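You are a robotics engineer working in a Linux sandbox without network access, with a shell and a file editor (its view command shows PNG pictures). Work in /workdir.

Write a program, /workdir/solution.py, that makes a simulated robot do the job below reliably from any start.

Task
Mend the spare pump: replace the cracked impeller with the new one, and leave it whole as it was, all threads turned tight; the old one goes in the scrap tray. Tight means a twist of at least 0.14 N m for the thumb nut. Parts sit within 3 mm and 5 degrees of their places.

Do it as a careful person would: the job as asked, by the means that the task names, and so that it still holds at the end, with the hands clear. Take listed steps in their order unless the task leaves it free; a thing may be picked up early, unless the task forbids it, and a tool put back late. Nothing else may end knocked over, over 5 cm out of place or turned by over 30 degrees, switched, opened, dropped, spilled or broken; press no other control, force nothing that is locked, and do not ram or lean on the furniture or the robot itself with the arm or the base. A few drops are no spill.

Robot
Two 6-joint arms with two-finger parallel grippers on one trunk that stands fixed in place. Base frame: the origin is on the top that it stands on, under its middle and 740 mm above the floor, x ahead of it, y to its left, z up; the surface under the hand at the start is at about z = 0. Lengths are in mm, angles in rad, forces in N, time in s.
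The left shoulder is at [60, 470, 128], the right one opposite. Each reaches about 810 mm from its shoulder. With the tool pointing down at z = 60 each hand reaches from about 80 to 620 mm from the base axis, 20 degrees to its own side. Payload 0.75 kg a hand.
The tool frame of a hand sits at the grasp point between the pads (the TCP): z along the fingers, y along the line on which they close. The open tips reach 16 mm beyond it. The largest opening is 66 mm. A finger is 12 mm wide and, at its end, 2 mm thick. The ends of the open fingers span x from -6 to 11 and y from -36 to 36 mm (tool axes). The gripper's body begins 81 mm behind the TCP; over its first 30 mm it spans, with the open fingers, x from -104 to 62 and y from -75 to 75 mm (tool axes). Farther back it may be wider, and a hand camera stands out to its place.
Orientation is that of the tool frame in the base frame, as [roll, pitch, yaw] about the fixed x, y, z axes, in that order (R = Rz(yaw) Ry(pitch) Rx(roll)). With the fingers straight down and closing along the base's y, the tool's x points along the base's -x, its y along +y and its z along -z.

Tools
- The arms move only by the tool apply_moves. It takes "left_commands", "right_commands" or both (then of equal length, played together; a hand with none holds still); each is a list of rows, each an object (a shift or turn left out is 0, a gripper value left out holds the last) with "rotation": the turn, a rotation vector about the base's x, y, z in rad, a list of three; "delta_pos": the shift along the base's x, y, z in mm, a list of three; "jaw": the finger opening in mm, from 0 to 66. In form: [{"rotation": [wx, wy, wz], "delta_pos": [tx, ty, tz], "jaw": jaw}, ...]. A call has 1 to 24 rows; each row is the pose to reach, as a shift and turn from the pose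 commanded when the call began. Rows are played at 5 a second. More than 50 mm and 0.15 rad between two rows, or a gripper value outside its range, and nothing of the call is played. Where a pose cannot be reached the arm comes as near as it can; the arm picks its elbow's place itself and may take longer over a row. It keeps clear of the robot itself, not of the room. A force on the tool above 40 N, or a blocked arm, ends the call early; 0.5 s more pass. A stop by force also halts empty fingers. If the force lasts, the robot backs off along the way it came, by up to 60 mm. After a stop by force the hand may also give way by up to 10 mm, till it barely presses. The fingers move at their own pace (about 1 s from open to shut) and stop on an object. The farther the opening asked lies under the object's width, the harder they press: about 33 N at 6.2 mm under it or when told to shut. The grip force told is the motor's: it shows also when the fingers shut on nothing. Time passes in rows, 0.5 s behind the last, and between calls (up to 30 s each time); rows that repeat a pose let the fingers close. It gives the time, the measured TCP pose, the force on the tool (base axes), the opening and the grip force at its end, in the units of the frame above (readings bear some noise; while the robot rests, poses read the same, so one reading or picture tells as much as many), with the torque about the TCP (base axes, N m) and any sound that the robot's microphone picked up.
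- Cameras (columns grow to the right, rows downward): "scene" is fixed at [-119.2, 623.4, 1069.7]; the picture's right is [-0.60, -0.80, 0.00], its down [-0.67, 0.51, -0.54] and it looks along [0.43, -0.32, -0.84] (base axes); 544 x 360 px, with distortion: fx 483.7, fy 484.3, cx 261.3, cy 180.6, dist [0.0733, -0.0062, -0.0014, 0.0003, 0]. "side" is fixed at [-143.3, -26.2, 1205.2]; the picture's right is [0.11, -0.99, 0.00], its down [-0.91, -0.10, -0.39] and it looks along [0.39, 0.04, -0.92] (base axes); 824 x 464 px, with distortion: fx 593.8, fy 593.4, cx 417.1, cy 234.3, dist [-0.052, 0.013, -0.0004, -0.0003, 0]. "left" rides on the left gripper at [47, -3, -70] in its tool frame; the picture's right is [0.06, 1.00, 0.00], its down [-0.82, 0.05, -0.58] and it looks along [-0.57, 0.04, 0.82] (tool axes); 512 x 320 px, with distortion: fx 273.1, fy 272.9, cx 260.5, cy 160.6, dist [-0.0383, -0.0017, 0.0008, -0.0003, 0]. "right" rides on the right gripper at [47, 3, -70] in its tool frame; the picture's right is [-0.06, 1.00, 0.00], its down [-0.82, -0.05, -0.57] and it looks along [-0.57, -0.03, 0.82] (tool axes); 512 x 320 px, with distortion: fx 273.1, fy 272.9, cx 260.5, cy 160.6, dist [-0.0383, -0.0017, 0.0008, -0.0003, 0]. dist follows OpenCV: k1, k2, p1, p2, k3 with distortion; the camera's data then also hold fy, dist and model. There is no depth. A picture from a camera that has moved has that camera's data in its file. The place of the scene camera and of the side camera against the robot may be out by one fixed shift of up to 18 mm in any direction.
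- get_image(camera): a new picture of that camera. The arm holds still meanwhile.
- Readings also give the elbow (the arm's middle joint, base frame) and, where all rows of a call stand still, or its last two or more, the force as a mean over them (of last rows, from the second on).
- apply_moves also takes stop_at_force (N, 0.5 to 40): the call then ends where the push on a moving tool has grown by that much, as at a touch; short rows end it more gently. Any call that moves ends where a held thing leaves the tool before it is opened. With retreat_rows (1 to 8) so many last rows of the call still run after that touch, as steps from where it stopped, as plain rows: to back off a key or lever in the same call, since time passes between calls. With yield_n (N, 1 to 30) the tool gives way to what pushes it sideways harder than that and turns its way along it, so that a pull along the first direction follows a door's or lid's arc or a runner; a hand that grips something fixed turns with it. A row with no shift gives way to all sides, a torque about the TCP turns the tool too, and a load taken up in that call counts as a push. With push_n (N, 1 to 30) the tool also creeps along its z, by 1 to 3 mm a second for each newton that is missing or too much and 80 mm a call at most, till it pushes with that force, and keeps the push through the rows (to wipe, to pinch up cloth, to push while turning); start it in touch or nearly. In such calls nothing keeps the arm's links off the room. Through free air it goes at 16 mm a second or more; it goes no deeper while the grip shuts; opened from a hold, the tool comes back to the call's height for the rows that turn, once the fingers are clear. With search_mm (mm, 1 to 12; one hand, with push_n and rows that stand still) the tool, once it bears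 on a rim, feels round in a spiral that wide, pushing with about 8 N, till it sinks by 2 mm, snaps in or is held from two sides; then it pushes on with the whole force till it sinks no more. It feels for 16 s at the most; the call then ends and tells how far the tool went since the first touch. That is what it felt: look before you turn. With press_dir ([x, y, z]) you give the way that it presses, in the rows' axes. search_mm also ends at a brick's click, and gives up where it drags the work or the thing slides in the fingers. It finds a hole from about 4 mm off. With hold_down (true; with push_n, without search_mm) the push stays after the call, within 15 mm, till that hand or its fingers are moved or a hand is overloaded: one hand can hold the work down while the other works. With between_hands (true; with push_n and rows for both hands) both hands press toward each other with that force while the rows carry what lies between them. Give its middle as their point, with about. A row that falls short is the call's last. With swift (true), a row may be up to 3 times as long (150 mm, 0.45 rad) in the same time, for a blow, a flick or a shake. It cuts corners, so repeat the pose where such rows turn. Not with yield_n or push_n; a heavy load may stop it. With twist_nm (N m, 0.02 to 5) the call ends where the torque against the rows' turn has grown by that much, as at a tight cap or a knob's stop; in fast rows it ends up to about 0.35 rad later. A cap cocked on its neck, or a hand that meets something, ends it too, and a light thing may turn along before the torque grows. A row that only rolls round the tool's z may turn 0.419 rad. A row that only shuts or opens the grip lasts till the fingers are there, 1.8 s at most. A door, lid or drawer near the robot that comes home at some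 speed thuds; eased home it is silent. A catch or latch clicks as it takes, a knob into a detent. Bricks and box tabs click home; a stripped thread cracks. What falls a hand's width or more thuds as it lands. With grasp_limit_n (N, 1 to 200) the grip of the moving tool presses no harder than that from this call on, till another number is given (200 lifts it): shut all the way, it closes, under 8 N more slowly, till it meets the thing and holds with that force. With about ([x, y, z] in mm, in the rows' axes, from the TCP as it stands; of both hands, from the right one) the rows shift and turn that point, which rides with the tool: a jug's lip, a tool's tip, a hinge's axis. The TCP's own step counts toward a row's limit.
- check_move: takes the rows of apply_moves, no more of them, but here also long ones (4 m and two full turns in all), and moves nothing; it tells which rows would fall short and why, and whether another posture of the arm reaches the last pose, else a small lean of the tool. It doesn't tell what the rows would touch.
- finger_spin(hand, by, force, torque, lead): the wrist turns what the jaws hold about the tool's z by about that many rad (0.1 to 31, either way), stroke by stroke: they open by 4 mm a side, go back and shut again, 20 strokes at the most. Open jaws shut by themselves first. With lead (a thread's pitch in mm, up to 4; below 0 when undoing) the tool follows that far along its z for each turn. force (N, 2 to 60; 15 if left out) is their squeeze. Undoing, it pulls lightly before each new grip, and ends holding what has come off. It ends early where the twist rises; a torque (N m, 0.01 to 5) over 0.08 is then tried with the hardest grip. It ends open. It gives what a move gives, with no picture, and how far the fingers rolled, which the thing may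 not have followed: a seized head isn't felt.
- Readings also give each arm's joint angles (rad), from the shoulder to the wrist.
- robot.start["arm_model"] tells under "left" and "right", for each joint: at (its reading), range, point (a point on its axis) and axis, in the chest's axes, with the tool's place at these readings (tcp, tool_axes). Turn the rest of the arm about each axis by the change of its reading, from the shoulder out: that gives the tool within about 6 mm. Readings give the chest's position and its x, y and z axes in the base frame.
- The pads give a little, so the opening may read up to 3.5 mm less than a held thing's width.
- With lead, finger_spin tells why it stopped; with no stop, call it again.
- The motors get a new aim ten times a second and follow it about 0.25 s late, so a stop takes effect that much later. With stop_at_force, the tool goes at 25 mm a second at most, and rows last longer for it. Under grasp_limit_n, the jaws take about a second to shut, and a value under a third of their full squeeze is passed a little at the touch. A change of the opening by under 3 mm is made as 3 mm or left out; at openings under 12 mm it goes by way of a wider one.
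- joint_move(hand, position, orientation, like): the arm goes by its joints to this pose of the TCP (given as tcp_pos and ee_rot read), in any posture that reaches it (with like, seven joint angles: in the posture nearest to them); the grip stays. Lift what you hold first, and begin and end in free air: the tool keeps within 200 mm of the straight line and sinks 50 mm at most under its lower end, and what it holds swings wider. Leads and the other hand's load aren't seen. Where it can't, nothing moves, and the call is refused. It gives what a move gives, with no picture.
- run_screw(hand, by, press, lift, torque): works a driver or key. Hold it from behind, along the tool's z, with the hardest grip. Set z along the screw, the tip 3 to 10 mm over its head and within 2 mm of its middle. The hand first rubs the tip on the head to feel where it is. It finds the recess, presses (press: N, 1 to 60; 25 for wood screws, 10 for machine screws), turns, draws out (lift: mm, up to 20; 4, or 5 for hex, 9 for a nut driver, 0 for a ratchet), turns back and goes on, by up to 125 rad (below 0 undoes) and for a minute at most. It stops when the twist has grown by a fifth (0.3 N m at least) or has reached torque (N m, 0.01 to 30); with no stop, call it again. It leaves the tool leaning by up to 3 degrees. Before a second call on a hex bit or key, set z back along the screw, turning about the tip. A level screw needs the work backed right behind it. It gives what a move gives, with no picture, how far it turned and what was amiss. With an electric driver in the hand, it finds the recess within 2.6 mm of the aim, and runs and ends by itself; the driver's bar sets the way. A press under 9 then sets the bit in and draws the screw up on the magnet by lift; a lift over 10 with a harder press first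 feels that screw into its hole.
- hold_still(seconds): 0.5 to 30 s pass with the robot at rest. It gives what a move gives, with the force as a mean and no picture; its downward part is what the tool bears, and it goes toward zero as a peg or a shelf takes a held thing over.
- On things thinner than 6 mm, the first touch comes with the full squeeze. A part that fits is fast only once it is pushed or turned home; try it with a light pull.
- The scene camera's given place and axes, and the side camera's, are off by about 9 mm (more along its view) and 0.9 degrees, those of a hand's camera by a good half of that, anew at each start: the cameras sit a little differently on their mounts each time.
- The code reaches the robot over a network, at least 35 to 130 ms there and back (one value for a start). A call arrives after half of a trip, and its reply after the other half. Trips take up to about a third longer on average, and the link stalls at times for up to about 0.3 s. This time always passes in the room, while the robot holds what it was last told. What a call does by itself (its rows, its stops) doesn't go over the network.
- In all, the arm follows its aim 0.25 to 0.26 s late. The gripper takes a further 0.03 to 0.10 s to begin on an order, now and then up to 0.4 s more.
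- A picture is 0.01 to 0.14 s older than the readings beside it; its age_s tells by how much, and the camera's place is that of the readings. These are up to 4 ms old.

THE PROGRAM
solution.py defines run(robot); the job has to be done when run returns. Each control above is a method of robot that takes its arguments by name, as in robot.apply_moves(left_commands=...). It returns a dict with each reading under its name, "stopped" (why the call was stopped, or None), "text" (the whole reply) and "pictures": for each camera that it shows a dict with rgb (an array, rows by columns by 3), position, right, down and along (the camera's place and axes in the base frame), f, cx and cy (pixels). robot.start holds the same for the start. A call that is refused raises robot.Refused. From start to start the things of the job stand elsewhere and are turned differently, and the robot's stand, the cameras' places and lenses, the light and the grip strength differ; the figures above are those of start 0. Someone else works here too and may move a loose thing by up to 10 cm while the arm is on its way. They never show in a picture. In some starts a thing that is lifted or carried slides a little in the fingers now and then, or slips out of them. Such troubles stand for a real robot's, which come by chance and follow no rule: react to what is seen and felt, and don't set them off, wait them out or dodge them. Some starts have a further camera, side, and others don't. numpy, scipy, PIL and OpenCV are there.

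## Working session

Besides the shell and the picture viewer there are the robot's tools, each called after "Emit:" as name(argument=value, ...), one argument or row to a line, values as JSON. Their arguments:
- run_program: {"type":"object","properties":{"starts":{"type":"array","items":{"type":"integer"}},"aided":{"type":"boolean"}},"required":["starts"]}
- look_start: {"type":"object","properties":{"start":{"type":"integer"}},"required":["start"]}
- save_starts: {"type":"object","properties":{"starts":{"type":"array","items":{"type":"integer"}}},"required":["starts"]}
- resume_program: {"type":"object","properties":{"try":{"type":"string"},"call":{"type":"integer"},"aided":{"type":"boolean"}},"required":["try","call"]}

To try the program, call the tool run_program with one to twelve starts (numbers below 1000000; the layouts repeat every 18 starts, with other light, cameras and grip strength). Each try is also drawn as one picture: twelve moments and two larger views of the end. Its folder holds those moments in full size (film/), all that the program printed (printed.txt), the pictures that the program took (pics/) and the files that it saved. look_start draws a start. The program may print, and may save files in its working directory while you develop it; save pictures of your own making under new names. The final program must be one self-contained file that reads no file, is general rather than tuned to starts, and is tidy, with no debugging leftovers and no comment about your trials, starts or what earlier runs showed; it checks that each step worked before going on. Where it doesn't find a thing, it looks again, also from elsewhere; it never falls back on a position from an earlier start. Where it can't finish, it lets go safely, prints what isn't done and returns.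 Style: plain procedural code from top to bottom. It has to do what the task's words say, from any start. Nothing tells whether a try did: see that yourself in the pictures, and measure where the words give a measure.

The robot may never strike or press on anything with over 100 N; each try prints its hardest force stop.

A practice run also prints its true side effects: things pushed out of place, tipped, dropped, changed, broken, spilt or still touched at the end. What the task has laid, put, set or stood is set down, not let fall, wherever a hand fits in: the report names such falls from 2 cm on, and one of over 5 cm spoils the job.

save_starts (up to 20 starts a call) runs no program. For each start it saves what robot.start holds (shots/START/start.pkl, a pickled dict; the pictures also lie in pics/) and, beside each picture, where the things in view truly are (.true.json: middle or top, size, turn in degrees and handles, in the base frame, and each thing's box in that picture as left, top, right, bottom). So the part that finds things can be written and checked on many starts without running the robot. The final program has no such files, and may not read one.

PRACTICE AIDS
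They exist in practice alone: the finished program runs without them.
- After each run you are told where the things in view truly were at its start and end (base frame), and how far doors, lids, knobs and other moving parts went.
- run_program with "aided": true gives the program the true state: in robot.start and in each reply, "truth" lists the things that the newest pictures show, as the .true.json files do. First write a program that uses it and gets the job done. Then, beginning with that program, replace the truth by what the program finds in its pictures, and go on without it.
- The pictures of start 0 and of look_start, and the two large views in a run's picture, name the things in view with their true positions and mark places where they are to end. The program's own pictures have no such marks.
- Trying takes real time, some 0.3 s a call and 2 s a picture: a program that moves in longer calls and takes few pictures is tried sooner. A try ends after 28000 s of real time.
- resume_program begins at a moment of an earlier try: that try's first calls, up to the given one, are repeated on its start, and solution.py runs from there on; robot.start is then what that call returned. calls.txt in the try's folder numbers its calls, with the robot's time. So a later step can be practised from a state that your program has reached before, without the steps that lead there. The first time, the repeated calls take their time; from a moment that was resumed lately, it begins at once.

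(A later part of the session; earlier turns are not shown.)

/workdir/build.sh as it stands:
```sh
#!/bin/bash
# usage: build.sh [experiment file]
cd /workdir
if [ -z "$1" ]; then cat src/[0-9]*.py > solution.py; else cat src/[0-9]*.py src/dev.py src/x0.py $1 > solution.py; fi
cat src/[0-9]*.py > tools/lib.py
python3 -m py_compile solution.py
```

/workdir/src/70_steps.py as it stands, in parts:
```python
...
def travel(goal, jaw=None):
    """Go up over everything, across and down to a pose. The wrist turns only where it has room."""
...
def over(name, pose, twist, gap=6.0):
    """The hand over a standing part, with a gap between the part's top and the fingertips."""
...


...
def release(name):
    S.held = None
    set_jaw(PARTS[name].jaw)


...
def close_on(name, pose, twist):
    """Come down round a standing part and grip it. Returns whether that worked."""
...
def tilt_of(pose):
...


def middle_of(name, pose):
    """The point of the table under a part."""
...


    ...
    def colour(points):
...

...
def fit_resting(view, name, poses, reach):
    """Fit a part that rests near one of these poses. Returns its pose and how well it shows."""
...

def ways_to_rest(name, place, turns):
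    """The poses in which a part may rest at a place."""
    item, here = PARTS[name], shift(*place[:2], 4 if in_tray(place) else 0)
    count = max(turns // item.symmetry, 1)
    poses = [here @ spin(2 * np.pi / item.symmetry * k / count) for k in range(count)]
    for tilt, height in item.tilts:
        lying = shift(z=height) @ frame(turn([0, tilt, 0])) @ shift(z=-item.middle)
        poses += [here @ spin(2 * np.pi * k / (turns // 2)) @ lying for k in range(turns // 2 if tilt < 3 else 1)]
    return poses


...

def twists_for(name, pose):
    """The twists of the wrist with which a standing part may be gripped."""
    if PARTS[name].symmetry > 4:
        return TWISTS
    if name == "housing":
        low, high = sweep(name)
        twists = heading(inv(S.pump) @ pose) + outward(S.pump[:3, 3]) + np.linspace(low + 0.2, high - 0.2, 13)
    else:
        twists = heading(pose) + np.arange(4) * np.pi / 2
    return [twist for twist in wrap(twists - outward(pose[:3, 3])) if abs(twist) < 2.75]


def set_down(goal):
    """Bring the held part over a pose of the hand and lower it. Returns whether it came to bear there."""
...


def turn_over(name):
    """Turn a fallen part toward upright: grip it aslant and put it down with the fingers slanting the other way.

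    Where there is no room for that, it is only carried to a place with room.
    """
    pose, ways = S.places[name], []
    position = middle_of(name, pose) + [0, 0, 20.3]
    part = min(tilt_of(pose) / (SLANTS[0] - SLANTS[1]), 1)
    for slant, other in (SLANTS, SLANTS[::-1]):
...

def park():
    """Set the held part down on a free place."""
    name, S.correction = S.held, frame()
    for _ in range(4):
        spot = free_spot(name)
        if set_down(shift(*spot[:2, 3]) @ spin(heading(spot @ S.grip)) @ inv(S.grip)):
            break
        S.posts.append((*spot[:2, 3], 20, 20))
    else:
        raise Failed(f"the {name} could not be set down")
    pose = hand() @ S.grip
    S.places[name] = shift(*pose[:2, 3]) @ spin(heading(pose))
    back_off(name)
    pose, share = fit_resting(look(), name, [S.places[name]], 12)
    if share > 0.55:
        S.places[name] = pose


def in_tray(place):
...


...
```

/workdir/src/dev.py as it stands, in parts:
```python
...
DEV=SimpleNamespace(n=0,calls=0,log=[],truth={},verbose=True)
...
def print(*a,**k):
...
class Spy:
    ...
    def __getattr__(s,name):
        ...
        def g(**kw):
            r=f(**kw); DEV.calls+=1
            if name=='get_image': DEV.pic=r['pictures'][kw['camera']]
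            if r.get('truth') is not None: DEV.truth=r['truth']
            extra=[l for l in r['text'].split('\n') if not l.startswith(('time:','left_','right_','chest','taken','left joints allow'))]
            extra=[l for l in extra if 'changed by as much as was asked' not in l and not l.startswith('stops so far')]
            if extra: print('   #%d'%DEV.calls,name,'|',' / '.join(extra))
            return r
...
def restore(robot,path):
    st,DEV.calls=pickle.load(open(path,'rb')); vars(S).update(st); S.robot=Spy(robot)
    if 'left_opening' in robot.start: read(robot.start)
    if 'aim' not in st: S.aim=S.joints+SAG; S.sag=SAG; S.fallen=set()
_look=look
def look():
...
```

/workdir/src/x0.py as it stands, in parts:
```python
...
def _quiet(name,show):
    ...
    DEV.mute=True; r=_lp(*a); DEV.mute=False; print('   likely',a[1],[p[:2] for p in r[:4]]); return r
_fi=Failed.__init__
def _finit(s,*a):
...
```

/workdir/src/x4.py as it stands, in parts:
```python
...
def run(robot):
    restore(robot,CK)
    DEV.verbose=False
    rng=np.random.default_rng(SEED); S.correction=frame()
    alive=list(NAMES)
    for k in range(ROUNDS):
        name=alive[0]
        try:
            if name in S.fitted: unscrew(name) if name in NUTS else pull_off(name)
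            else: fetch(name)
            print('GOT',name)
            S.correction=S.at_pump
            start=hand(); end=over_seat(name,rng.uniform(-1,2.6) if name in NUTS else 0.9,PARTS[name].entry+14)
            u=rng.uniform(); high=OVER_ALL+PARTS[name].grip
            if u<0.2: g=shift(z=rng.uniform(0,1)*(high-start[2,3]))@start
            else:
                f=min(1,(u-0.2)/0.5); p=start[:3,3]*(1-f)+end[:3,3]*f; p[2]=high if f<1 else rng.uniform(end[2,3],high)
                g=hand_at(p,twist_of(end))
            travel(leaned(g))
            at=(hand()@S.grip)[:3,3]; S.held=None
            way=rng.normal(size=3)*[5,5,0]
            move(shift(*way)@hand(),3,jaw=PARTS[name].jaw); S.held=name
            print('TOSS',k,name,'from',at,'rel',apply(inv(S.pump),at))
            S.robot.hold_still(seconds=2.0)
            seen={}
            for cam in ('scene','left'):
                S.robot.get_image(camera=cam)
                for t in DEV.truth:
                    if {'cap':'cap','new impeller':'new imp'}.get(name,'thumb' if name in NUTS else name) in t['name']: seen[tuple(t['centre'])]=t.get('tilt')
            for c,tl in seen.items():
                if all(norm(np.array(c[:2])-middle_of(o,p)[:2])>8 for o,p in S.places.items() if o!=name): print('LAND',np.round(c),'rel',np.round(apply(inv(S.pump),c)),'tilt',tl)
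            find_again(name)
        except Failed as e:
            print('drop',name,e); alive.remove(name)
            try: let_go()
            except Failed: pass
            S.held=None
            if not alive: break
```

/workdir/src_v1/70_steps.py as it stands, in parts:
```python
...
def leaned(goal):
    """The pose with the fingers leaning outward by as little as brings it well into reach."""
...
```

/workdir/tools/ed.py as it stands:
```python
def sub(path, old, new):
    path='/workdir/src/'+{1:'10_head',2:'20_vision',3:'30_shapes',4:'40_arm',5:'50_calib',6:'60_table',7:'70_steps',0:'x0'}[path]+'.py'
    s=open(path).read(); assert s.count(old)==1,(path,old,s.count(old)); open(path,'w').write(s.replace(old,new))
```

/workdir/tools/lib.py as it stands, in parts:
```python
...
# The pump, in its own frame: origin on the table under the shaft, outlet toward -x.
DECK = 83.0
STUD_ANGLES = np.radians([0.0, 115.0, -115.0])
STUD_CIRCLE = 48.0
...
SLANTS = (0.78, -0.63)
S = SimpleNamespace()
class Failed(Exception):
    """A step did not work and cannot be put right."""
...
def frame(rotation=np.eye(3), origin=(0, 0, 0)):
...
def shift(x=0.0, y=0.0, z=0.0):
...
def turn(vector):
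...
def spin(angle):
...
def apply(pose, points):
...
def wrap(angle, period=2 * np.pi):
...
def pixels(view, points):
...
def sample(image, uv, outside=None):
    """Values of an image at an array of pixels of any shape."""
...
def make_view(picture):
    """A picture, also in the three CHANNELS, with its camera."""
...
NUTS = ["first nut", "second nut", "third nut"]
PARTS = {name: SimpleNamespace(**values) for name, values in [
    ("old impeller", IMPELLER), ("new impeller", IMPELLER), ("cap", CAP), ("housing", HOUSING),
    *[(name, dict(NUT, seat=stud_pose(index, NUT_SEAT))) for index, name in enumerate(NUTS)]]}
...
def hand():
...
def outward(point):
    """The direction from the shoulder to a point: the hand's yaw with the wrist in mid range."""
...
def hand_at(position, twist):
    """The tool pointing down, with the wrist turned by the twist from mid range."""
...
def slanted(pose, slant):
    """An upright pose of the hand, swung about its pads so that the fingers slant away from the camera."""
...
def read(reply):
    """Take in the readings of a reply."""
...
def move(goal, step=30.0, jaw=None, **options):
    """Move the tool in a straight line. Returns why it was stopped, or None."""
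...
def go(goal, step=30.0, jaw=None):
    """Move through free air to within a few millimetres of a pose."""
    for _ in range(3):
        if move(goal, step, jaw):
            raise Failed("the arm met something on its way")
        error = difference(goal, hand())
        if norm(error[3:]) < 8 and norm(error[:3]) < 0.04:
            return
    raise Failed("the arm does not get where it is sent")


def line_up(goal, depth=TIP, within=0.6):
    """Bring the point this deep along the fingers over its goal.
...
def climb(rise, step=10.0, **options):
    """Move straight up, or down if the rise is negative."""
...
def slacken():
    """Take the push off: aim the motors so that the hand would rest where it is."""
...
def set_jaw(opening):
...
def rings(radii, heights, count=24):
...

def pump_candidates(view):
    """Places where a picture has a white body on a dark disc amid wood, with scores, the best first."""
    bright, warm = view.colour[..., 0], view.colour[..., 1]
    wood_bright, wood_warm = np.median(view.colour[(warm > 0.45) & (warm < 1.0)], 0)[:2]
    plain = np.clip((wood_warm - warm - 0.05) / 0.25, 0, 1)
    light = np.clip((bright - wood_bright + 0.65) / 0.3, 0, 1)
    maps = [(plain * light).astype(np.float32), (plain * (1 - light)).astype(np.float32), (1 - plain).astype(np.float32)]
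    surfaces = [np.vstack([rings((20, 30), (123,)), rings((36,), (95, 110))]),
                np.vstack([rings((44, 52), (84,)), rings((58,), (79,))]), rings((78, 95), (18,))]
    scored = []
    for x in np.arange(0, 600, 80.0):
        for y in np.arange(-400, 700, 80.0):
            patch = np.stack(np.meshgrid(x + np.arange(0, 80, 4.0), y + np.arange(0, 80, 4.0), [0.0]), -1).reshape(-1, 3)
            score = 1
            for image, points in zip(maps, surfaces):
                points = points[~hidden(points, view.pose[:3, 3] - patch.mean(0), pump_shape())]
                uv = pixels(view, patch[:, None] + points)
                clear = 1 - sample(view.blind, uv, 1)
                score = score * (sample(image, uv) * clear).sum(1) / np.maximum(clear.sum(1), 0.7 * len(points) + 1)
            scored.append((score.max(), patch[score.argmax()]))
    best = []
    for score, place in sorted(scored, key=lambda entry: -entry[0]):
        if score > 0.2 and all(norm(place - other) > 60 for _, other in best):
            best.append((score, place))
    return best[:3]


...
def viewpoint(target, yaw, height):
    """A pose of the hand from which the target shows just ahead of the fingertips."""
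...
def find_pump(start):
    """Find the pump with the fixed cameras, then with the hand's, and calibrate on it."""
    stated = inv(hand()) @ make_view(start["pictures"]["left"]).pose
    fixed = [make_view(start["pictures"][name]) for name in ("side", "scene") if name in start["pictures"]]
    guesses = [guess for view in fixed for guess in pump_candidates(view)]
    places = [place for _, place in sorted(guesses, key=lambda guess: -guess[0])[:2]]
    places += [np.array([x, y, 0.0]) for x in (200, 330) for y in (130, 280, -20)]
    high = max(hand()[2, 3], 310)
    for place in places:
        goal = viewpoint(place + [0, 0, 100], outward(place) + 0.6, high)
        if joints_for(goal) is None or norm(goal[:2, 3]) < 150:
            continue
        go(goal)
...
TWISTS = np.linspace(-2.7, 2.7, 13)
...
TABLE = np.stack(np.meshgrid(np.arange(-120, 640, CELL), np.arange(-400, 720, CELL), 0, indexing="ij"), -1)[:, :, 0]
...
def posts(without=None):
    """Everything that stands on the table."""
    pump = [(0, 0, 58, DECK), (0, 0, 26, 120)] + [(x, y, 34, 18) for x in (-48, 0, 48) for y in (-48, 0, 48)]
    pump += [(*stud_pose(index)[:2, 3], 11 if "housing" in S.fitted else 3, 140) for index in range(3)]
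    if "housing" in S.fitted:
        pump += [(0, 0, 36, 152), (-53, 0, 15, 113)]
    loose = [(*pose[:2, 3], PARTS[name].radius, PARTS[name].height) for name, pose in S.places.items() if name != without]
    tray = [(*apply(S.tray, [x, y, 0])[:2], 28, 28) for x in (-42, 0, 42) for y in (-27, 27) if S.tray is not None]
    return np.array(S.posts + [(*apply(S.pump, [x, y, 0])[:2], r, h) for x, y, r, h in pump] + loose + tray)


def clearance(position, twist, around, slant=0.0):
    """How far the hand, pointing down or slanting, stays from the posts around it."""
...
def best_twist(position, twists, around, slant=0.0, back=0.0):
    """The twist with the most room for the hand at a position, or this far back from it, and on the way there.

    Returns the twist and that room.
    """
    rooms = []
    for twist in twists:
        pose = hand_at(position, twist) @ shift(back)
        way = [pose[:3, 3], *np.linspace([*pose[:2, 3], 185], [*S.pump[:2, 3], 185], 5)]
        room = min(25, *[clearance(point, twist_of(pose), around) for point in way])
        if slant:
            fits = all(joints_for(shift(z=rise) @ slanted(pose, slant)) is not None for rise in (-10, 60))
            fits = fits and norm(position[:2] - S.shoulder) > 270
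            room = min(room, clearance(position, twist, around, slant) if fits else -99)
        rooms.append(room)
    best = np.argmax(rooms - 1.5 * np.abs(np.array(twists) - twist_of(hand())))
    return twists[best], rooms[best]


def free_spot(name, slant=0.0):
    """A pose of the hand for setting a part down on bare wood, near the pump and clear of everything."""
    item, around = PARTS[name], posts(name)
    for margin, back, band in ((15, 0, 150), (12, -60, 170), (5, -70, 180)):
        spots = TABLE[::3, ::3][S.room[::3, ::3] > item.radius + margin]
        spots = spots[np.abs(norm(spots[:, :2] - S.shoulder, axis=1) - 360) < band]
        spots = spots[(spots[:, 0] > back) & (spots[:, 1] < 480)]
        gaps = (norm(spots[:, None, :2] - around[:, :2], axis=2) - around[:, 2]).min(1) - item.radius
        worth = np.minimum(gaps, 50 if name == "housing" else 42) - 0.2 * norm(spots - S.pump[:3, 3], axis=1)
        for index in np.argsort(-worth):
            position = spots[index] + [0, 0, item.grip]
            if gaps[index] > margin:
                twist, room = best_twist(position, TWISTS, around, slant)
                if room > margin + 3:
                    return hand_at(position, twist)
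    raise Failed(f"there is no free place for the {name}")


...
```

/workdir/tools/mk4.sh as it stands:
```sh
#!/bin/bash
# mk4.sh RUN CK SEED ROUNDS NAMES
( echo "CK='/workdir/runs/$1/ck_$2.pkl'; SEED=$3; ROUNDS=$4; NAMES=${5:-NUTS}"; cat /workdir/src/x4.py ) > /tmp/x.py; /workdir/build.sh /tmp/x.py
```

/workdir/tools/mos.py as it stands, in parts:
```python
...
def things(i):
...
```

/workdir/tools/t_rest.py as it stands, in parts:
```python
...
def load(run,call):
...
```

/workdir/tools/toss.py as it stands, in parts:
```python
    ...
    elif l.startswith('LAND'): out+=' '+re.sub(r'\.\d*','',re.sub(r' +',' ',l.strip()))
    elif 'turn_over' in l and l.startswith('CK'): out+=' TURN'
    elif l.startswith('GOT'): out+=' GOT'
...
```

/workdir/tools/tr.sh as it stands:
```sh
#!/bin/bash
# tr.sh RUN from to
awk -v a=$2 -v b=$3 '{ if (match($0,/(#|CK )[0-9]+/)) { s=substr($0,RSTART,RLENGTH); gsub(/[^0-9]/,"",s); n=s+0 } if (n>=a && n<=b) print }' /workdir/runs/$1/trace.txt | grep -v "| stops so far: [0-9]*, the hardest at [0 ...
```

```bash
cd /workdir/tools && python3 - <<'E'
from ed import sub
import re
s=open('/workdir/src/70_steps.py').read()
a=s.index('def ways_to_rest'); b=s.index('def twists_for')
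s=s[:a]+'''def level_at(place):
    """The height of what lies under a place: the pump's plate, the tray's floor or the table."""
    return PLATE if np.abs(apply(inv(S.pump), place)[:2]).max() < 75 else 4 if in_tray(place) else 0


def ways_to_rest(name, place, turns):
    """The poses in which a part may rest at a place."""
    item, here = PARTS[name], shift(*place[:2], level_at(place))
    count = max(turns // item.symmetry, 1)
    poses = [here @ spin(2 * np.pi / item.symmetry * k / count) for k in range(count)]
    for tilt, height in item.tilts:
        lying = shift(z=height) @ frame(turn([0, tilt, 0])) @ shift(z=-item.middle)
        poses += [here @ spin(2 * np.pi * k / (turns // 2)) @ lying for k in range(turns // 2 if tilt < 3 else 1)]
    return poses


def gap_to_others(name, place):
    """How far a place is from the nearest of the other parts on the table."""
    return min([norm(middle_of(other, pose)[:2] - place[:2]) for other, pose in S.places.items()
                if other not in (name, *S.fitted)], default=np.inf)


def likely_places(view, name, near, radius):
    """Places round a point where a picture shows the outline of a part, the best first."""
    spots = TABLE[::9, ::9][(norm(TABLE[::9, ::9, :2] - near[:2], axis=2) < radius)]
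    found = []
    for spot in spots[sample(view.blind, pixels(view, spots), 1) < 0.1]:
        reach = 24 * view.focal[0] / norm(spot - view.pose[:3, 3])
        pose, share = fit_resting(view, name, ways_to_rest(name, spot, 6), reach)
        found.append((share, middle_of(name, pose)))
    places = []
    for share, place in sorted(found, key=lambda entry: -entry[0]):
        if share > 0.45 and min([gap_to_others(name, place), *[norm(place - other) for other in places]]) > 15:
            places.append(place)
    return places


def yellow_places(name):
    """Roughly where the fixed cameras show small yellow things that were not there at the start.

    They look twice, with the arm in two places. The places that no other part accounts for come first.
    """
    def yellow(view):
        return cv2.GaussianBlur(view.colour[..., 2], (0, 0), 1.2)

    gains = []
    for position in (S.pump[:3, 3] + [0, 0, 220], [-40, 220, 220]):
        travel(leaned(hand_at(position, 0)))
        for camera, before in fixed_views().items():
            now = make_view(S.robot.get_image(camera=camera)["pictures"][camera])
            gain = yellow(now) - np.maximum(cv2.dilate(yellow(before), np.ones((5, 5))), wood_colour(before)[2])
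            gains.append(sample(gain, pixels(now, TABLE + [0, 0, 8]), 0))
    gain = np.max(gains, 0)
    places = TABLE[(gain == ndimage.maximum_filter(gain, 17)) & (gain > 0.06)]
    return sorted(places, key=lambda place: -gap_to_others(name, place))


def look_over(name, place):
    """Look at a place from close above, with all of the part in view. Returns whether it is there, and notes its pose."""
    item, seen = PARTS[name], False
    for gap in [70, 25] if item.tilts else [67 + 0.4 * item.radius]:
        position = over(name, shift(*place[:2], level_at(place)), 0, gap)[:3, 3]
        for back in item.radius - 8 + np.array([0, 0.4, 0.8]) * (gap + 40):
            twist, room = best_twist(position, TWISTS, posts(name), back=back)
            if room > 12:
                break
        if room < 3 or norm(place[:2] - S.shoulder) > 680:
            break
        travel(leaned(hand_at(position, twist) @ shift(back)), 66 if gap > 50 else item.jaw)
        pose, share = fit_resting(look(), name, ways_to_rest(name, place, 24), 20)
        place = middle_of(name, pose)
        seen = share > 0.6 and gap_to_others(name, place) > 15
        if not seen:
            break
        S.places[name] = pose
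    return seen


def search(name, centre, height, radius):
    """Look for a part round a point, from several sides. Returns whether it was found."""
    for twist in (0.0, 2.1, -2.1):
        eye = viewpoint(centre, outward(centre) + twist, height)
        if 200 < norm(eye[:2, 3] - S.shoulder) < 640 and clearance(eye[:3, 3], twist, np.array(S.posts)) > 15:
            travel(leaned(eye), 66)
            if any(look_over(name, place) for place in likely_places(look(), name, centre, radius)[:2]):
                return True
    return False


def locate(name):
    """Find a part on the table: where it was last, where the fixed cameras hint at it, or anywhere round the pump."""
    S.correction, last = frame(), middle_of(name, S.places[name])
    if look_over(name, last):
        return
    if PARTS[name].tilts and any(search(name, place, 190, 70) for place in yellow_places(name)):
        return
    if not search(name, last, 215, 150) and not search(name, S.pump[:3, 3], 290, 330):
        raise Failed(f"the {name} was not found")


'''+s[b:]
a=s.index('def turn_over'); b=s.index('def park')
s=s[:a]+'''def way_to_shift(name):
    """How to grip a small part that has fallen over or stands too near to something.

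    Returns the room for the hand, its twist, the slants for taking and for leaving the part, and the slant that is to
    have room where it is left. Swinging the slant turns the part toward upright; else it is only carried.
    """
    pose, around, ways = S.places[name], posts(name), []
    position = grip_point(name, pose)
    part = min(tilt_of(pose) / (SLANTS[0] - SLANTS[1]), 1)
    for slant, other in (SLANTS, SLANTS[::-1]):
        if tilt_of(pose) > 0.5:
            along = np.arctan2(-slant * pose[1, 2], -slant * pose[0, 2]) - outward(position)
            twists = TWISTS if tilt_of(pose) > 2.5 else [np.clip(wrap(along), -2.75, 2.75)]
            twist, room = best_twist(position, twists, around, part * slant)
            ways.append((room + 60 * (room > 8), room, twist, part * slant, part * other, part * other))
            twist, room = best_twist(position, twists, around)
            ways.append((room + 30 * (room > 8), room, twist, 0, 0, slant))
        for share in (0.5, 1):
            twist, room = best_twist(position, np.linspace(-2.7, 2.7, 25), around, share * slant)
            ways.append((room - 4 * share, room, twist) + (share * slant,) * 3)
    return max(ways)[1:]


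def grip_point(name, pose):
    """Where the TCP of an upright hand belongs for the pads to take a small part, however it rests."""
    place = middle_of(name, pose)
    return place + [0, 0, level_at(place) + 20.3]


def put_right(name):
    """Take a small part to a free place, and turn it toward upright on the way if there is room for that."""
    pose = S.places[name]
    room, twist, slant, other, room_for = way_to_shift(name)
    if room < -15:
        raise Failed(f"there is no room to grip the {name}")
    travel(slanted(hand_at(grip_point(name, pose), twist), slant) @ shift(z=-35), PARTS[name].jaw + 5)
    seen, share = fit_resting(look(), name, [pose], 16)
    pose = seen if share > 0.5 else pose
    goal = slanted(hand_at(grip_point(name, pose), twist), slant)
    line_up(goal @ shift(z=-25), 10, 1.0)
    for left in (12, 5, 2):
        if move(goal @ shift(z=-left), 4, stop_at_force=10):
            break
    S.width = set_jaw(0)
    if S.width > 8:
        S.held, S.grip = name, inv(hand()) @ pose
        climb(4)
        move(hand() @ shift(z=-35), 10)
        spot = free_spot(name, room_for)
        set_down(slanted(shift(z=20.3 - spot[2, 3]) @ spot, other))
        S.places[name] = hand() @ S.grip
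    S.held = None
    slacken()
    release(name)
    move(hand() @ shift(0, 0, -35), 10)


def fetch(name):
    """Pick a part up from the table; after a miss, with the hand turned another way."""
    missed = []
    for _ in range(10):
        locate(name)
        pose = S.places[name]
        twists = twists_for(name, pose)
        twists = [twist for twist in twists if all(abs(twist - other) > 0.5 for other in missed[-3:])] or twists
        twist, room = best_twist(apply(pose, [0, 0, PARTS[name].grip]), twists, posts(name))
        if PARTS[name].tilts and (tilt_of(pose) > 0.5 or room < 4):
            put_right(name)
            continue
        if room < -12:
            raise Failed(f"there is no room to grip the {name}")
        travel(over(name, pose, twist, 12), PARTS[name].jaw)
        pose, share = fit_resting(look(), name, [pose], 10)
        if share > 0.55 and close_on(name, pose, twist):
            del S.places[name]
            climb(25)
            return
        missed.append(twist)
    raise Failed(f"the {name} could not be picked up")


'''+s[b:]
open('/workdir/src/70_steps.py','w').write(s)
sub(1,'DECK = 83.0\n','PLATE = 17.0\nDECK = 83.0\n')
sub(5,'''def pump_candidates(view):''','''def fixed_views():
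    """The pictures of the fixed cameras at the start."""
    pictures = S.robot.start["pictures"]
    return {camera: make_view(pictures[camera]) for camera in ("side", "scene") if camera in pictures}


def wood_colour(view):
    warm = view.colour[..., 1]
    return np.median(view.colour[(warm > 0.45) & (warm < 1.0)], 0)


def pump_candidates(view):''')
sub(5,'np.median(view.colour[(warm > 0.45) & (warm < 1.0)], 0)[:2]','wood_colour(view)[:2]')
sub(5,'''    fixed = [make_view(start["pictures"][name]) for name in ("side", "scene") if name in start["pictures"]]
    guesses = [guess for view in fixed for guess''','''    guesses = [guess for view in fixed_views().values() for guess''')
sub(6,'''    pump = [(0, 0, 58, DECK), (0, 0, 26, 120)] + [(x, y, 34, 18) for x in (-48, 0, 48) for y in (-48, 0, 48)]
''','''    steps = np.linspace(-1, 1, 9)
    square = np.array([(x, y) for x in steps for y in steps if 1 in (abs(x), abs(y))])
    pump = [(0, 0, 58, DECK), (0, 0, 26, 120)] + [(x, y, 10, PLATE - 5) for x, y in 66 * square]
''')
sub(6,'''    tray = [(*apply(S.tray, [x, y, 0])[:2], 28, 28) for x in (-42, 0, 42) for y in (-27, 27) if S.tray is not None]
''','''    tray = [(*apply(S.tray, [x, y, 0])[:2], 8, 28) for x, y in square * [62, 47] if S.tray is not None]
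''')
sub(6,'''        gaps = (norm(spots[:, None, :2]''','''        spots = spots[np.array([level_at(spot) == 0 for spot in spots], bool)]
        gaps = (norm(spots[:, None, :2]''')
sub(0,"'turn_over'","'put_right'")
sub(0,'''_fi=Failed''','''_quiet('yellow_places',lambda r,n:('yellow',[p[:2].tolist() for p in r]))
_quiet('way_to_shift',lambda r,n:(np.array(r),))
_fi=Failed''')
E
cd /workdir && python3 - <<'E'
s=open('src/dev.py').read()
s=s.replace("""    if 'aim' not in st:""","""    import json,glob
    from PIL import Image
    S.robot.start=dict(robot.start,pictures={},left_tcp_pos=[300,400,310])
    for f in glob.glob(os.path.dirname(path)+'/pics/000_*.png'):
        S.robot.start['pictures'][f.split('_')[-1][:-4]]=dict(json.load(open(f[:-4]+'.json')),rgb=np.array(Image.open(f).convert('RGB')))
    if 'aim' not in st:""")
s=s.replace("if name=='get_image': DEV.pic","if name=='get_image': DEV.pic")
open('src/dev.py','w').write(s)
s=open('tools/toss.py').read().replace("'turn_over' in l and l.startswith('CK'): out+=' TURN'","'way_to_shift' in l: out+=' SHIFT'+re.sub(r' +',',',l[l.index('['):].strip())\n    elif 'yellow' in l: out+=' Y'+re.sub(r'\\.0| ','',l[l.index('['):].strip())")
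open('tools/toss.py','w').write(s)
s=open('tools/sum.py').read().replace("'turn_over'","'turn_over','put_right'")
open('tools/sum.py','w').write(s)
E
tools/mk4.sh 051_start19 461 2 20
```

```text
(no output)
```

Emit:
resume_program(
  try="051_start19",
  call=461,
  aided=true,
)

```text
start 19: the program ran to its end; ended at 1736 s after 621 calls; force stops 0; side effects: wp nut1 on the floor; picture: runs/054_start19/film.png
truly, at the start (base frame, mm): new impeller middle [278.0, 148.0, 11.0], turned 79.0 degrees; pump housing middle [145.0, 150.0, 117.0], turned -90.0 degrees; thumb nut middle [198.0, 150.0, 132.0], turned -90.0 degrees; thumb nut middle [130.0, 194.0, 132.0], turned -90.0 degrees; thumb nut middle [130.0, 106.0, 132.0], turned -90.0 degrees; scrap top [135.0, -70.0, 4.0], turned -90.0 degrees; leaflet middle [316.0, 569.0, 133.0], turned -93.0 degrees
truly, at the end (base frame, mm): pump housing middle [146.0, 151.0, 117.0], turned -90.0 degrees; thumb nut middle [13.0, 161.0, 11.0], turned -149.0 degrees; thumb nut middle [127.0, 144.0, 134.0], turned 69.0 degrees; cracked impeller middle [132.0, -50.0, 15.0], turned 86.0 degrees; scrap top [135.0, -70.0, 4.0], turned -90.0 degrees; scrap tray middle [135.0, -70.0, 14.0], turned -90.0 degrees
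```

```bash
cd /workdir && python3 tools/toss.py 054_start19 | sed 's/LAND \[[^]]*-729\] rel \[[^]]*\] tilt [0-9]*/OFF/g; s/<- .*run run//'
```

```text
 #465:t0/1.17 #471:t0/1.14 #478:t0/1.06 GOT
TOSS 0 first nut rel [-95 15 172] LAND [-120 179 11] rel [-265 27 11] tilt 90 #502:t0/-0.00 Y[[-120,172],[460,484],[168,280],[252,264]] WIDE #516:t90y62/1.04 #518:t90y61/1.15 #521:t90y62/1.07 #524:t90y61/1.14 SHIFT[25.,0.09,-0.63,0.78,0.78] #529:t90y60/0.90 #556:t0/1.19 #558:t0/1.13 #560:t0/1.20 GOT
TOSS 1 first nut rel [-131 40 25] LAND [ 40 218 8] rel [-106 69 8] tilt 180 #579:t0/-0.00 Y[[460,484],[36,216],[168,280],[252,264]] WIDE #592:t180/1.17 #598:t180/1.20 #601:t180/1.20 #604:t180/1.19 SHIFT[,7.39,-1.35,0.,0.,0.78] #610:t180/1.19 #630:t180/1.20 #633:t180/1.19 SHIFT[16.1,-1.35,-0.63,0.78,0.78] #639:t180/-0.00 #653:t0/-0.00 Y[[460,488],[8,96],[168,280],[252,264]] WIDE #668:t180/1.20 #675:t180/1.20 SHIFT[13.41,2.7,0.,0.,0.78] #682:t180/1.20 #703:t180/1.20 #706:t180/1.20 SHIFT[15.48,-1.35,-0.63,0.78,0.78] #712:t180/1.17 #740:t90y98/1.04 #742:t90y113/1.14 SHIFT[18.29,-1.13,-0.32,-0.32,-0.32] #748:t90y111/0.85 #770:t90y119/0.94 #772:t90y118/0.80 SHIFT[17.59,-0.9,-0.32,-0.32,-0.32] #777:t90y-60/0.79 #798:t90y107/0.91 #800:t90y119/0.84 SHIFT[15.57,-0.9,-0.32,-0.32,-0.32] #805:t90y119/0.77 #825:t90y121/0.88 #827:t90y121/0.85 SHIFT[16.19,-0.9,-0.32,-0.32,-0.32] #832:t90y119/0.79 #853:t90y118/0.92 #859:t90y119/1.09 SHIFT[18.84,-0.9,-0.32,-0.32,-0.32] #865:t90y119/0.85 #885:t90y127/0.94 #887:t90y118/0.86 SHIFT[14.55,-0.9,-0.32,-0.32,-0.32] #892:t90y118/0.73 #910 FAILED the first nut could not be picked up  fetch #918:t0/1.07 #924:t0/1.19 #926:t0/1.17 GOT
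TOSS 3 second nut rel [ 0 98 168 ] LAND [-403 -140 -727] rel [-543 -297 -727] tilt 111 LAND [-405 -148 -728] rel [-544 -305 -728] tilt 85 #945:t0/-0.00 Y[[460,484],[252,264],[12,160]] WIDE WIDE WIDE WIDE WIDE WIDE WIDE WIDE WIDE WIDE WIDE #991 FAILED the second nut was not found  find_again locate #997:t0/1.03 #999:t0/1.06 #1005:t0/1.12 GOT
TOSS 4 third nut rel [-15 -36 166] LAND [127 144 134] rel [-18 -3 134] tilt 90 #1026:t0/0.00 Y[[460,484],[156,100],[12,160]] WIDE WIDE WIDE WIDE WIDE WIDE WIDE WIDE WIDE #1067:t0/-0.00 WIDE WIDE WIDE #1079 FAILED the third nut was not found  find_again locate
```

```bash
cd /workdir/tools && python3 - <<'E'
from ed import sub
sub(6,'''def free_spot(name, slant=0.0):
    """A pose of the hand for setting a part down on bare wood, near the pump and clear of everything."""
    item, around = PARTS[name], posts(name)
''','''def free_spot(name, slant=0.0, elbow_room=0.0):
    """A pose of the hand for setting a part down on bare wood, near the pump and clear of everything.

    With elbow room, the place is to be about that far from the tall things.
    """
    item, around = PARTS[name], posts(name)
''')
sub(6,'''        gaps = (norm(spots[:, None, :2] - around[:, :2], axis=2) - around[:, 2]).min(1) - item.radius
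        worth = np.minimum(gaps, 50 if name == "housing" else 42) - 0.2 * norm(spots - S.pump[:3, 3], axis=1)
''','''        apart = norm(spots[:, None, :2] - around[:, :2], axis=2) - around[:, 2]
        gaps = apart.min(1) - item.radius
        worth = np.minimum(gaps, 50 if name == "housing" else 42) - 0.2 * norm(spots - S.pump[:3, 3], axis=1)
        worth += np.minimum(apart[:, around[:, 3] > 70].min(1), elbow_room)
''')
sub(7,'spot = free_spot(name, room_for)','spot = free_spot(name, room_for, 120)')
E
cd /workdir && tools/mk4.sh 051_start6 467 3 20
```

```text
(no output)
```

Emit:
resume_program(
  try="051_start6",
  call=467,
  aided=true,
)

```text
start 6: the program ran to its end; ended at 1589 s after 586 calls; force stops 0; side effects: wp nut2 on the floor; picture: runs/055_start6/film.png
truly, at the start (base frame, mm): new impeller middle [318.0, 285.0, 11.0], turned -131.0 degrees; pump housing middle [195.0, 100.0, 117.0], turned -90.0 degrees; thumb nut middle [248.0, 100.0, 132.0], turned -90.0 degrees; thumb nut middle [180.0, 144.0, 132.0], turned -90.0 degrees; thumb nut middle [180.0, 56.0, 132.0], turned -90.0 degrees; scrap top [185.0, -120.0, 4.0], turned -90.0 degrees; leaflet middle [508.0, 426.0, 133.0], turned -87.0 degrees
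truly, at the end (base frame, mm): pump housing middle [195.0, 101.0, 117.0], turned -90.0 degrees; thumb nut middle [321.0, 61.0, 8.0], turned -148.0 degrees; thumb nut middle [333.0, 222.0, 11.0], turned 139.0 degrees; cracked impeller middle [178.0, -103.0, 15.0], turned 90.0 degrees; scrap top [185.0, -122.0, 4.0], turned -89.0 degrees; scrap tray middle [185.0, -122.0, 14.0], turned -89.0 degrees
```

```bash
cd /workdir && cat > tools/ts.sh <<'E'
#!/bin/bash
python3 /workdir/tools/toss.py $1 | sed 's/LAND \[[^]]*-72[0-9]\] rel \[[^]]*\] tilt [0-9]*/OFF/g; s/<- .*run run//; s/ #[0-9]*:t0\/1\.[0-9]*/./g; s/WIDE\( WIDE\)\{3,\}/WIDE*/g'; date
E
chmod +x tools/ts.sh; tools/ts.sh 055_start6
```

```text
.. #479:t0/0.69 GOT
TOSS 0 first nut rel [ 13 131 172] LAND [214 232 8] rel [ 11 130 8] tilt 0..... GOT
TOSS 1 first nut rel [ 33 63 167] #533:t0/-0.00 Y[[540,580],[416,-36],[76,140],[148,244]] WIDE #547:t180/1.18 #549:t180/1.17 #552:t180/1.18 #555:t180/1.18 SHIFT[25.,2.25,-0.63,0.78,0.78] #562:t180/1.17 #590:t90y-63/1.09 #592:t90y-63/1.19 SHIFT[25.,2.72,-0.63,0.78,0.78] #598:t90y-52/0.87. #626:t0/-0.00 Y[[540,580],[404,164],[76,140],[148,244]] WIDE... GOT
TOSS 2 first nut rel [102 20 170] LAND [303 119 8] rel [99 16 8] tilt 0.... SHIFT[-4.83,0.45,-0.32,-0.32,-0.32]. #720:t0/-0.00 Y[[540,580],[320,76],[76,140],[148,244]] WIDE #734:t180/1.14 #741:t180/1.17... GOT
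TOSS 4 second nut rel [-111 33 171] LAND [ 75 143 11] rel [-128 42 11] tilt 90 #775:t90y-8/0.83 #781:t90y157/0.93 #784:t90y174/0.93 #787:t90y157/0.91 SHIFT[18.05,-1.35,-0.32,-0.32,-0.32] #793:t90y156/0.72 #814:t90y62/1.04 #816:t90y63/1.16 SHIFT[25.,1.89,0.,0.,0.78] #822:t90y-94/0.93 #844:t90y-64/0.97 #847:t90y-64/0.96 SHIFT[25.,2.69,0.78,-0.63,-0.63] #852:t90y-62/0.69... GOT
TOSS 5 second nut rel [-20 42 157] LAND [ 90 121 11] rel [-114 20 11] tilt 90 #904:t0/0.00 Y[[540,580],[100,132],[320,76],[148,244]] WIDE #919:t90y179/1.03 #926:t90y179/1.08 #932:t90y-180/1.09 #939:t90y179/1.10 SHIFT[-7.98,0.45,0.39,0.39,0.39] #944:t90y178/1.16 #965:t90y-125/0.98 #967:t90y-123/0.84... GOT
TOSS 7 third nut rel [-19 -45 152] OFF OFF #1000:t0/0.00 Y[[540,580],[328,72],[336,236]] WIDE* #1036:t90y65/0.54 WIDE* #1050 FAILED the third nut was not found  find_again locate
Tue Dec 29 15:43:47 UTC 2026
```

```bash
cd /workdir && ls runs | tail -3 && tools/tr.sh 055_start6 690 742 190 | grep -v "^CK" | head -50
```

```text
053_start19
054_start19
055_start6
 #690 t981 roll(-0.86,) hand [106.94 19.01 186.73] lean [ 0.06 -0.42] yaw-109.5 F [2.0, -1.2, -1.3] Tz 0.01 jaw 65.9 lead [0.8 1.7 6.2]
 #694 fit_resting first nut share 1.14 [307.18 122.92 0.01] moved [-0.2 0.76 0. ] tilt 0 yaw -5.4
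 #694 way_to_shift [-4.83 0.45 -0.32 -0.32 -0.32]
 #697 t990 roll(-1.39,) hand [111.79 47.97 190.16] lean [ 0.95 -0.78] yaw-27.2 F [2.1, -3.3, -0.2] Tz 0.0 jaw 30.7 lead [0.9 2.1 3.6]
 #700 fit_resting first nut share 1.11 [306.12 122.27 0.01] moved [-1.06 -0.65 0. ] tilt 0 yaw -5.1
 #705 t1002 line_up(10, 1.0) hand [114.99 13.17 41.21] lean [-15.55 8.49] yaw-28.8 F [2.8, -5.6, 0.3] Tz -0.03 jaw 35.9 lead [ 3.6 -0.3 -0.8]
 #712 apply_moves | stopped in row 4 (left hand): the held thing left the tool; the commanded pose is now the measured one
drop first nut the first nut slipped out of the fingers
SLIP first nut at [317.91 115.18 132.36] rel [114.23 12.51]
 #716 t1015 roll(-0.48,) hand [115.8 11.05 178.35] lean [-4.07 3.05] yaw-2.6 F [-0.2, 0.0, -1.7] Tz -0.02 jaw 31.1 lead [-1.2 -0. 4.8]
 #720 fit_resting first nut share -0.00 [317.91 115.18 0. ] moved [0. 0. 0.] tilt 0 yaw 0.0
 #723 t1023 roll(0.91,) hand [111.1 10.92 182.75] lean [-1.03 -0.61] yaw-53.9 F [3.7, -4.8, 0.5] Tz -0.01 jaw 65.9 lead [0.9 0.7 7.6]
 #729 yellow_places yellow [[540.0, 580.0], [320.0, 76.0], [76.0, 140.0], [148.0, 244.0]]
 likely first nut [array([324.8, 65.2])]
 #734 fit_resting first nut share 1.14 [324.91 64.31 16.01] moved [ 0.11 -0.89 0. ] tilt 180 yaw -177.6
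 #737 t1042 roll(-1.36,) hand [119.23 -36.64 185.17] lean [0.99 1.22] yaw20.8 F [-1.0, 3.1, -2.7] Tz 0.01 jaw 65.9 lead [-0. 1.4 6.4]
 #741 fit_resting first nut share 1.17 [324.21 63.95 16. ] moved [-0.69 -0.35 0. ] tilt 180 yaw 178.9
```

```bash
cd /workdir && grep -n "FAILED\|^drop\|^SLIP\|heard\|stopped in" runs/055_start6/trace.txt | cut -c1-220
```

```text
10:   #489 apply_moves | heard: thud
14:SLIP first nut at [218.24 229.68 173.52] rel [ 15.35 127.7 ]
26:   #523 apply_moves | heard: thud, thud
29:SLIP first nut at [236.75 160.47 168.63] rel [33.38 58.35]
67:   #664 apply_moves | heard: thud
71:SLIP first nut at [304.65 122.14 170.87] rel [101.02  19.56]
85:   #712 apply_moves | stopped in row 4 (left hand): the held thing left the tool; the commanded pose is now the measured one
86:drop first nut the first nut slipped out of the fingers
89:SLIP first nut at [317.91 115.18 132.36] rel [114.23  12.51]
107:   #764 apply_moves | heard: thud
111:SLIP second nut at [ 91.36 139.07 171.  ] rel [-112.15   37.96]
149:   #893 apply_moves | heard: thud
153:SLIP second nut at [180.47 142.45 157.07] rel [-23.02  40.72]
173:drop second nut the second nut slipped out of the fingers
176:SLIP second nut at [326.8  220.23   9.25] rel [123.84 117.5 ]
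187:   #989 apply_moves | heard: thud
189:   #990 hold_still | heard: thud, thud, thud, thud
193:SLIP third nut at [188.18  53.11 148.96] rel [-15.93 -48.67]
224:   #1050 FAILED the third nut was not found <- <module> run run find_again locate
225:drop third nut the third nut was not found
```

```bash
cd /workdir && python3 - <<'E'
s=open('src/x4.py').read()
s=s.replace("print('drop',name,e); alive.remove(name)","print('drop',name,e)\n            if not isinstance(e,Slipped): alive.remove(name)")
s=s.replace("        name=alive[0]\n","        name=alive[k%len(alive)]\n")
open('src/x4.py','w').write(s)
E
grep -H "== push_on new" runs/051_*/trace.txt | awk '{print $1,$2}' | sed 's/runs.//; s/.trace.txt:CK//' | tr '\n' ';'; CK=$(grep "== push_on new" runs/051_start7/trace.txt | head -1 | awk '{print $2}'); echo $CK; tools/mk4.sh 051_start7 $CK 4 16 "['cap','new impeller','housing']"
```

```text
051_start10 320;051_start12 313;051_start16 325;051_start17 324;051_start17 379;051_start18 310;051_start19 327;051_start20 321;051_start4 348;051_start4 374;051_start4 397;051_start4 425;051_start5 324;051_start6 313;051_start7 313;051_start8 311;313
```

Emit:
resume_program(
  try="051_start7",
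  call=313,
  aided=true,
)

```text
start 7: the program ran to its end; ended at 1024 s after 277 calls; force stops 0; side effects: wp housing on the floor; picture: runs/056_start7/film.png
truly, at the start (base frame, mm): new impeller middle [65.0, 297.0, 11.0], turned -132.0 degrees; pump housing middle [245.0, 150.0, 117.0], turned -90.0 degrees; thumb nut middle [298.0, 150.0, 132.0], turned -90.0 degrees; thumb nut middle [230.0, 194.0, 132.0], turned -90.0 degrees; thumb nut middle [230.0, 106.0, 132.0], turned -90.0 degrees; scrap top [235.0, -70.0, 4.0], turned -90.0 degrees; leaflet middle [502.0, 441.0, 133.0], turned -82.0 degrees
truly, at the end (base frame, mm): new impeller middle [254.0, 181.0, 95.0], turned 33.0 degrees; pump housing middle [648.0, 645.0, -709.0], turned -49.0 degrees; shaft cap middle [295.0, 324.0, 7.0], turned 44.0 degrees; thumb nut middle [247.0, 288.0, 8.0], turned 146.0 degrees; thumb nut middle [392.0, 155.0, 8.0], turned 71.0 degrees; thumb nut middle [382.0, 72.0, 8.0], turned -170.0 degrees; cracked impeller middle [231.0, -48.0, 15.0], turned 96.0 degrees; scrap top [235.0, -70.0, 4.0], turned -90.0 degrees; scrap tray middle [235.0, -70.0, 14.0], turned -90.0 degrees; leaflet middle [502.0, 441.0, 133.0], turned -82.0 degrees
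```

```bash
cd /workdir && tools/ts.sh 056_start7
```

```text
... GOT
TOSS 0 cap rel [ 0 -2 151] LAND [261 45 7] rel [ 20 -103 7] tilt 90 #346:t0/0.00 Y[[520,608],[252,48],[396,168],[376,76],[240,288]] WIDE #360:t90y8/1.09 #367:t90y48/1.17. #375:t0/0.88 GOT
TOSS 1 new impeller rel [-119 98 166] LAND [129 253 11] rel [-114 104 11] tilt 0 #395:t0/0.99 #399:t0/0.89 #402:t0/0.84 GOT
TOSS 2 housing rel [-60 1 172] LAND [ 648 645 -709] rel [ 401 501 -709] tilt 140 #421:t0/0.23 WIDE #426:t0/0.44 #428:t0/0.24 WIDE #433:t0/0.23 #435:t0/0.53 WIDE WIDE #443:t0/0.56 #445:t0/0.44 WIDE #450:t0/0.46 #452:t0/0.44 WIDE #457:t0/0.49 #459:t0/0.44 #459 FAILED the housing was not found  find_again locate #465:t0/0.98 #467:t0/0.83 GOT
TOSS 3 new impeller rel [ -1 -0 167] LAND [251 152 117] rel [ 8 4 117] tilt 9 #488:t90y-147/1.12 #495:t90y35/1.14 SHIFT[-6.6,0.45,-0.32,-0.32,-0.32] #502:t90y37/0.97 #526:t90y79/1.17 #528:t90y-52/1.09 SHIFT[12.27,2.75,-0.63,0.78,0.78] #533 FAILED the arm met something on its way <- run fetch put_right travel go GOT
TOSS 5 new impeller rel [ -0 1 153] LAND [254 181 95] rel [11 33 95] tilt 2 #563:t0/0.00 WIDE* #587:t0/0.00 #587 FAILED the new impeller was not found  find_again locate
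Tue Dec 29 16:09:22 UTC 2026
```

```bash
cd /workdir && tools/tr.sh 056_start7 524 536 260
```

```text
 #526 fit_resting cap share 1.17 [289.57 316.07 7.59] moved [-2.79 0.04 0. ] tilt 90 yaw 79.3
 #528 fit_resting cap share 1.09 [290.38 316.17 7.57] moved [0.73 0.03 0. ] tilt 90 yaw -52.0
CK 528 == put_right cap 
 #528 way_to_shift [12.27 2.75 -0.63 0.78 0.78]
 #531 t932 roll(-1.35,) hand [ 42.81 170.85 187.28] lean [-0.17 -0.06] yaw121.1 F [-1.1, 1.8, -2.7] Tz 0.02 jaw 28.1 lead [ 2.5 -0.6 -2.1]
 #533 apply_moves | left hand out of reach, approached as far as the arm can: row 16 (row 16: the arm would meet the robot's body; short by 10.0 mm and 0.052 rad)
 #533 FAILED the arm met something on its way <- run fetch put_right travel go
drop cap the arm met something on its way
CK 533 == let_go 
CK 536 == pull_off new impeller 
```

```bash
cd /workdir/tools && python3 - <<'E'
from ed import sub
sub(7,'''    """The height of what lies under a place: the pump's plate, the tray's floor or the table."""
    return PLATE if np.abs(apply(inv(S.pump), place)[:2]).max() < 75 else 4 if in_tray(place) else 0
''','''    """The height of what lies under a place: the housing, the pump's deck or plate, the tray's floor or the table."""
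    x, y, _ = apply(inv(S.pump), place)
    if np.hypot(x, y) < 57:
        return DECK + 39.3 * (np.hypot(x, y) < 35 and "housing" in S.fitted)
    return PLATE if max(abs(x), abs(y)) < 75 else 4 if in_tray(place) else 0
''')
sub(7,'''    """How far a place is from the nearest of the other parts on the table."""
    return min([norm(middle_of(other, pose)[:2] - place[:2]) for other, pose in S.places.items()
                if other not in (name, *S.fitted)], default=np.inf)
''','''    """How far a place is from the nearest of the other parts."""
    poses = {**S.places, **{other: S.pump @ pose for other, pose in S.fitted.items()}}
    return min(norm(middle_of(other, pose)[:2] - place[:2]) for other, pose in poses.items() if other != name)
''')
sub(7,'''    spots = TABLE[::9, ::9][(norm(TABLE[::9, ::9, :2] - near[:2], axis=2) < radius)]
    found = []
    for spot in spots[sample(view.blind, pixels(view, spots), 1) < 0.1]:
        reach = 24 * view.focal[0] / norm(spot - view.pose[:3, 3])
        pose, share = fit_resting(view, name, ways_to_rest(name, spot, 6), reach)
        found.append((share, middle_of(name, pose)))
''','''    spots = np.vstack([TABLE[::9, ::9].reshape(-1, 3), apply(S.pump, rings([24, 46], [0], 6))])
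    found = []
    for spot in spots[norm(spots[:, :2] - near[:2], axis=1) < radius]:
        spot[2] = level_at(spot)
        if sample(view.blind, pixels(view, [spot]), 1) < 0.1:
            reach = 24 * view.focal[0] / norm(spot - view.pose[:3, 3])
            pose, share = fit_resting(view, name, ways_to_rest(name, spot, 6), reach)
            found.append((share, middle_of(name, pose)))
''')
sub(6,'''    pump = [(0, 0, 58, DECK), (0, 0, 26, 120)] + [(x, y, 10, PLATE - 5) for x, y in 66 * square]
''','''    pump = [(0, 0, 58, DECK - 4), (0, 0, 26 if S.fitted else 5, 120)] + [(x, y, 10, PLATE - 4) for x, y in 66 * square]
''')
sub(6,'pump += [(0, 0, 36, 152), (-53, 0, 15, 113)]','pump += [(0, 0, 36, 118), (0, 0, 13, 152), (-53, 0, 15, 113)]')
sub(6,'(0, 0, 26 if S.fitted else 5, 120)','(0, 0, 26 if S.fitted else 5, 115)')
sub(6,'''            fits = fits and norm(position[:2] - S.shoulder) > 270
''','''            fits = fits and norm(apply(slanted(pose, slant), [0, 0, -150])[:2] - S.shoulder) > 210
''')
sub(4,'''    raise Failed("the arm does not get where it is sent")
''','''    if norm(error[3:]) > 25:
        raise Failed("the arm does not get where it is sent")
''')
E
cd /workdir && python3 - <<'E'
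s=open('src/x4.py').read()
s=s.replace("            u=rng.uniform();","            u=rng.uniform(*RANGE);")
s=s.replace("            travel(leaned(g))\n","""            if LOW:
                r,a=LOW[k%len(LOW)],rng.uniform(0,6.28)
                while min(abs(wrap(a-b)) for b in (*STUD_ANGLES,np.pi))<0.7: a=rng.uniform(0,6.28)
                p=apply(S.pump,[r*np.cos(a),r*np.sin(a),0]); p[2]=level_at(p)+PARTS[name].grip+12
                best=max(((*best_twist(p,np.linspace(-2.7,2.7,25),posts(),s)[::-1],s) for s in (0,0.39,0.78,-0.32,-0.63)))
                print('low',p,best); g=slanted(hand_at(p,best[1]),best[2])
            travel(leaned(g))
""")
open('src/x4.py','w').write(s)
s=open('tools/mk4.sh').read().replace('NAMES=${5:-NUTS}','NAMES=${5:-NUTS}; LOW=${6:-None}; RANGE=(0,1)')
open('tools/mk4.sh','w').write(s)
E
tools/mk4.sh 051_start6 467 5 8 NUTS "[25,25,80,95]"
```

```text
(no output)
```

Emit:
resume_program(
  try="051_start6",
  call=467,
  aided=true,
)

```text
start 6: the program ran to its end; ended at 1162 s after 232 calls; force stops 0; side effects: none; picture: runs/057_start6/film.png
truly, at the start (base frame, mm): new impeller middle [318.0, 285.0, 11.0], turned -131.0 degrees; pump housing middle [195.0, 100.0, 117.0], turned -90.0 degrees; thumb nut middle [248.0, 100.0, 132.0], turned -90.0 degrees; thumb nut middle [180.0, 144.0, 132.0], turned -90.0 degrees; thumb nut middle [180.0, 56.0, 132.0], turned -90.0 degrees; scrap top [185.0, -120.0, 4.0], turned -90.0 degrees; leaflet middle [508.0, 426.0, 133.0], turned -87.0 degrees
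truly, at the end (base frame, mm): pump housing middle [195.0, 99.0, 117.0], turned -90.0 degrees; thumb nut middle [216.0, 74.0, 132.0], turned 19.0 degrees; thumb nut middle [217.0, 80.0, 148.0], turned 113.0 degrees; thumb nut middle [230.0, 188.0, 8.0], turned -93.0 degrees; cracked impeller middle [178.0, -102.0, 15.0], turned 90.0 degrees; scrap top [185.0, -120.0, 4.0], turned -90.0 degrees; leaflet middle [508.0, 426.0, 133.0], turned -87.0 degrees; scrap tray middle [185.0, -120.0, 14.0], turned -90.0 degrees
```

```bash
cd /workdir && tools/ts.sh 057_start6
```

```text
... GOT
TOSS 0 first nut rel [ 15 -24 139] LAND [216 75 132] rel [ 12 -27 132] tilt 0 #497:t90y117/0.85 #499:t90y123/0.84... GOT
TOSS 1 second nut rel [ 18 -20 139 ] #529:t90y-8/0.74 Y[[540,580],[280,204],[280,68],[148,244]] WIDE* #552:t0/-0.00 WIDE WIDE #561:t50y-29/0.85 WIDE WIDE WIDE #573:t0/-0.00 #577:t0/-0.00 WIDE #583:t90y38/0.20 #585:t0/0.00 WIDE #590:t90y139/0.75 WIDE #597:t0/-0.00 #602:t0/-0.00 WIDE #609:t90y-180/0.77 #611:t50y-148/0.72 #613:t0/0.87 WIDE #618:t90y-164/0.60 #618 FAILED the second nut was not found  fetch put_right. #634:t0/-0.00 Y[[540,580],[236,244],[280,204],[276,68]] WIDE... GOT
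TOSS 3 third nut rel [30 86 18] LAND [217 80 148] rel [ 13 -22 148] tilt 0 LAND [230 188 8] rel [27 86 8] tilt 0.... SHIFT[-16.06,1.58,-0.32,-0.32,-0.32] #696 FAILED there is no room to grip the third nut  fetch put_right
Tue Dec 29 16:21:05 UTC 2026
```

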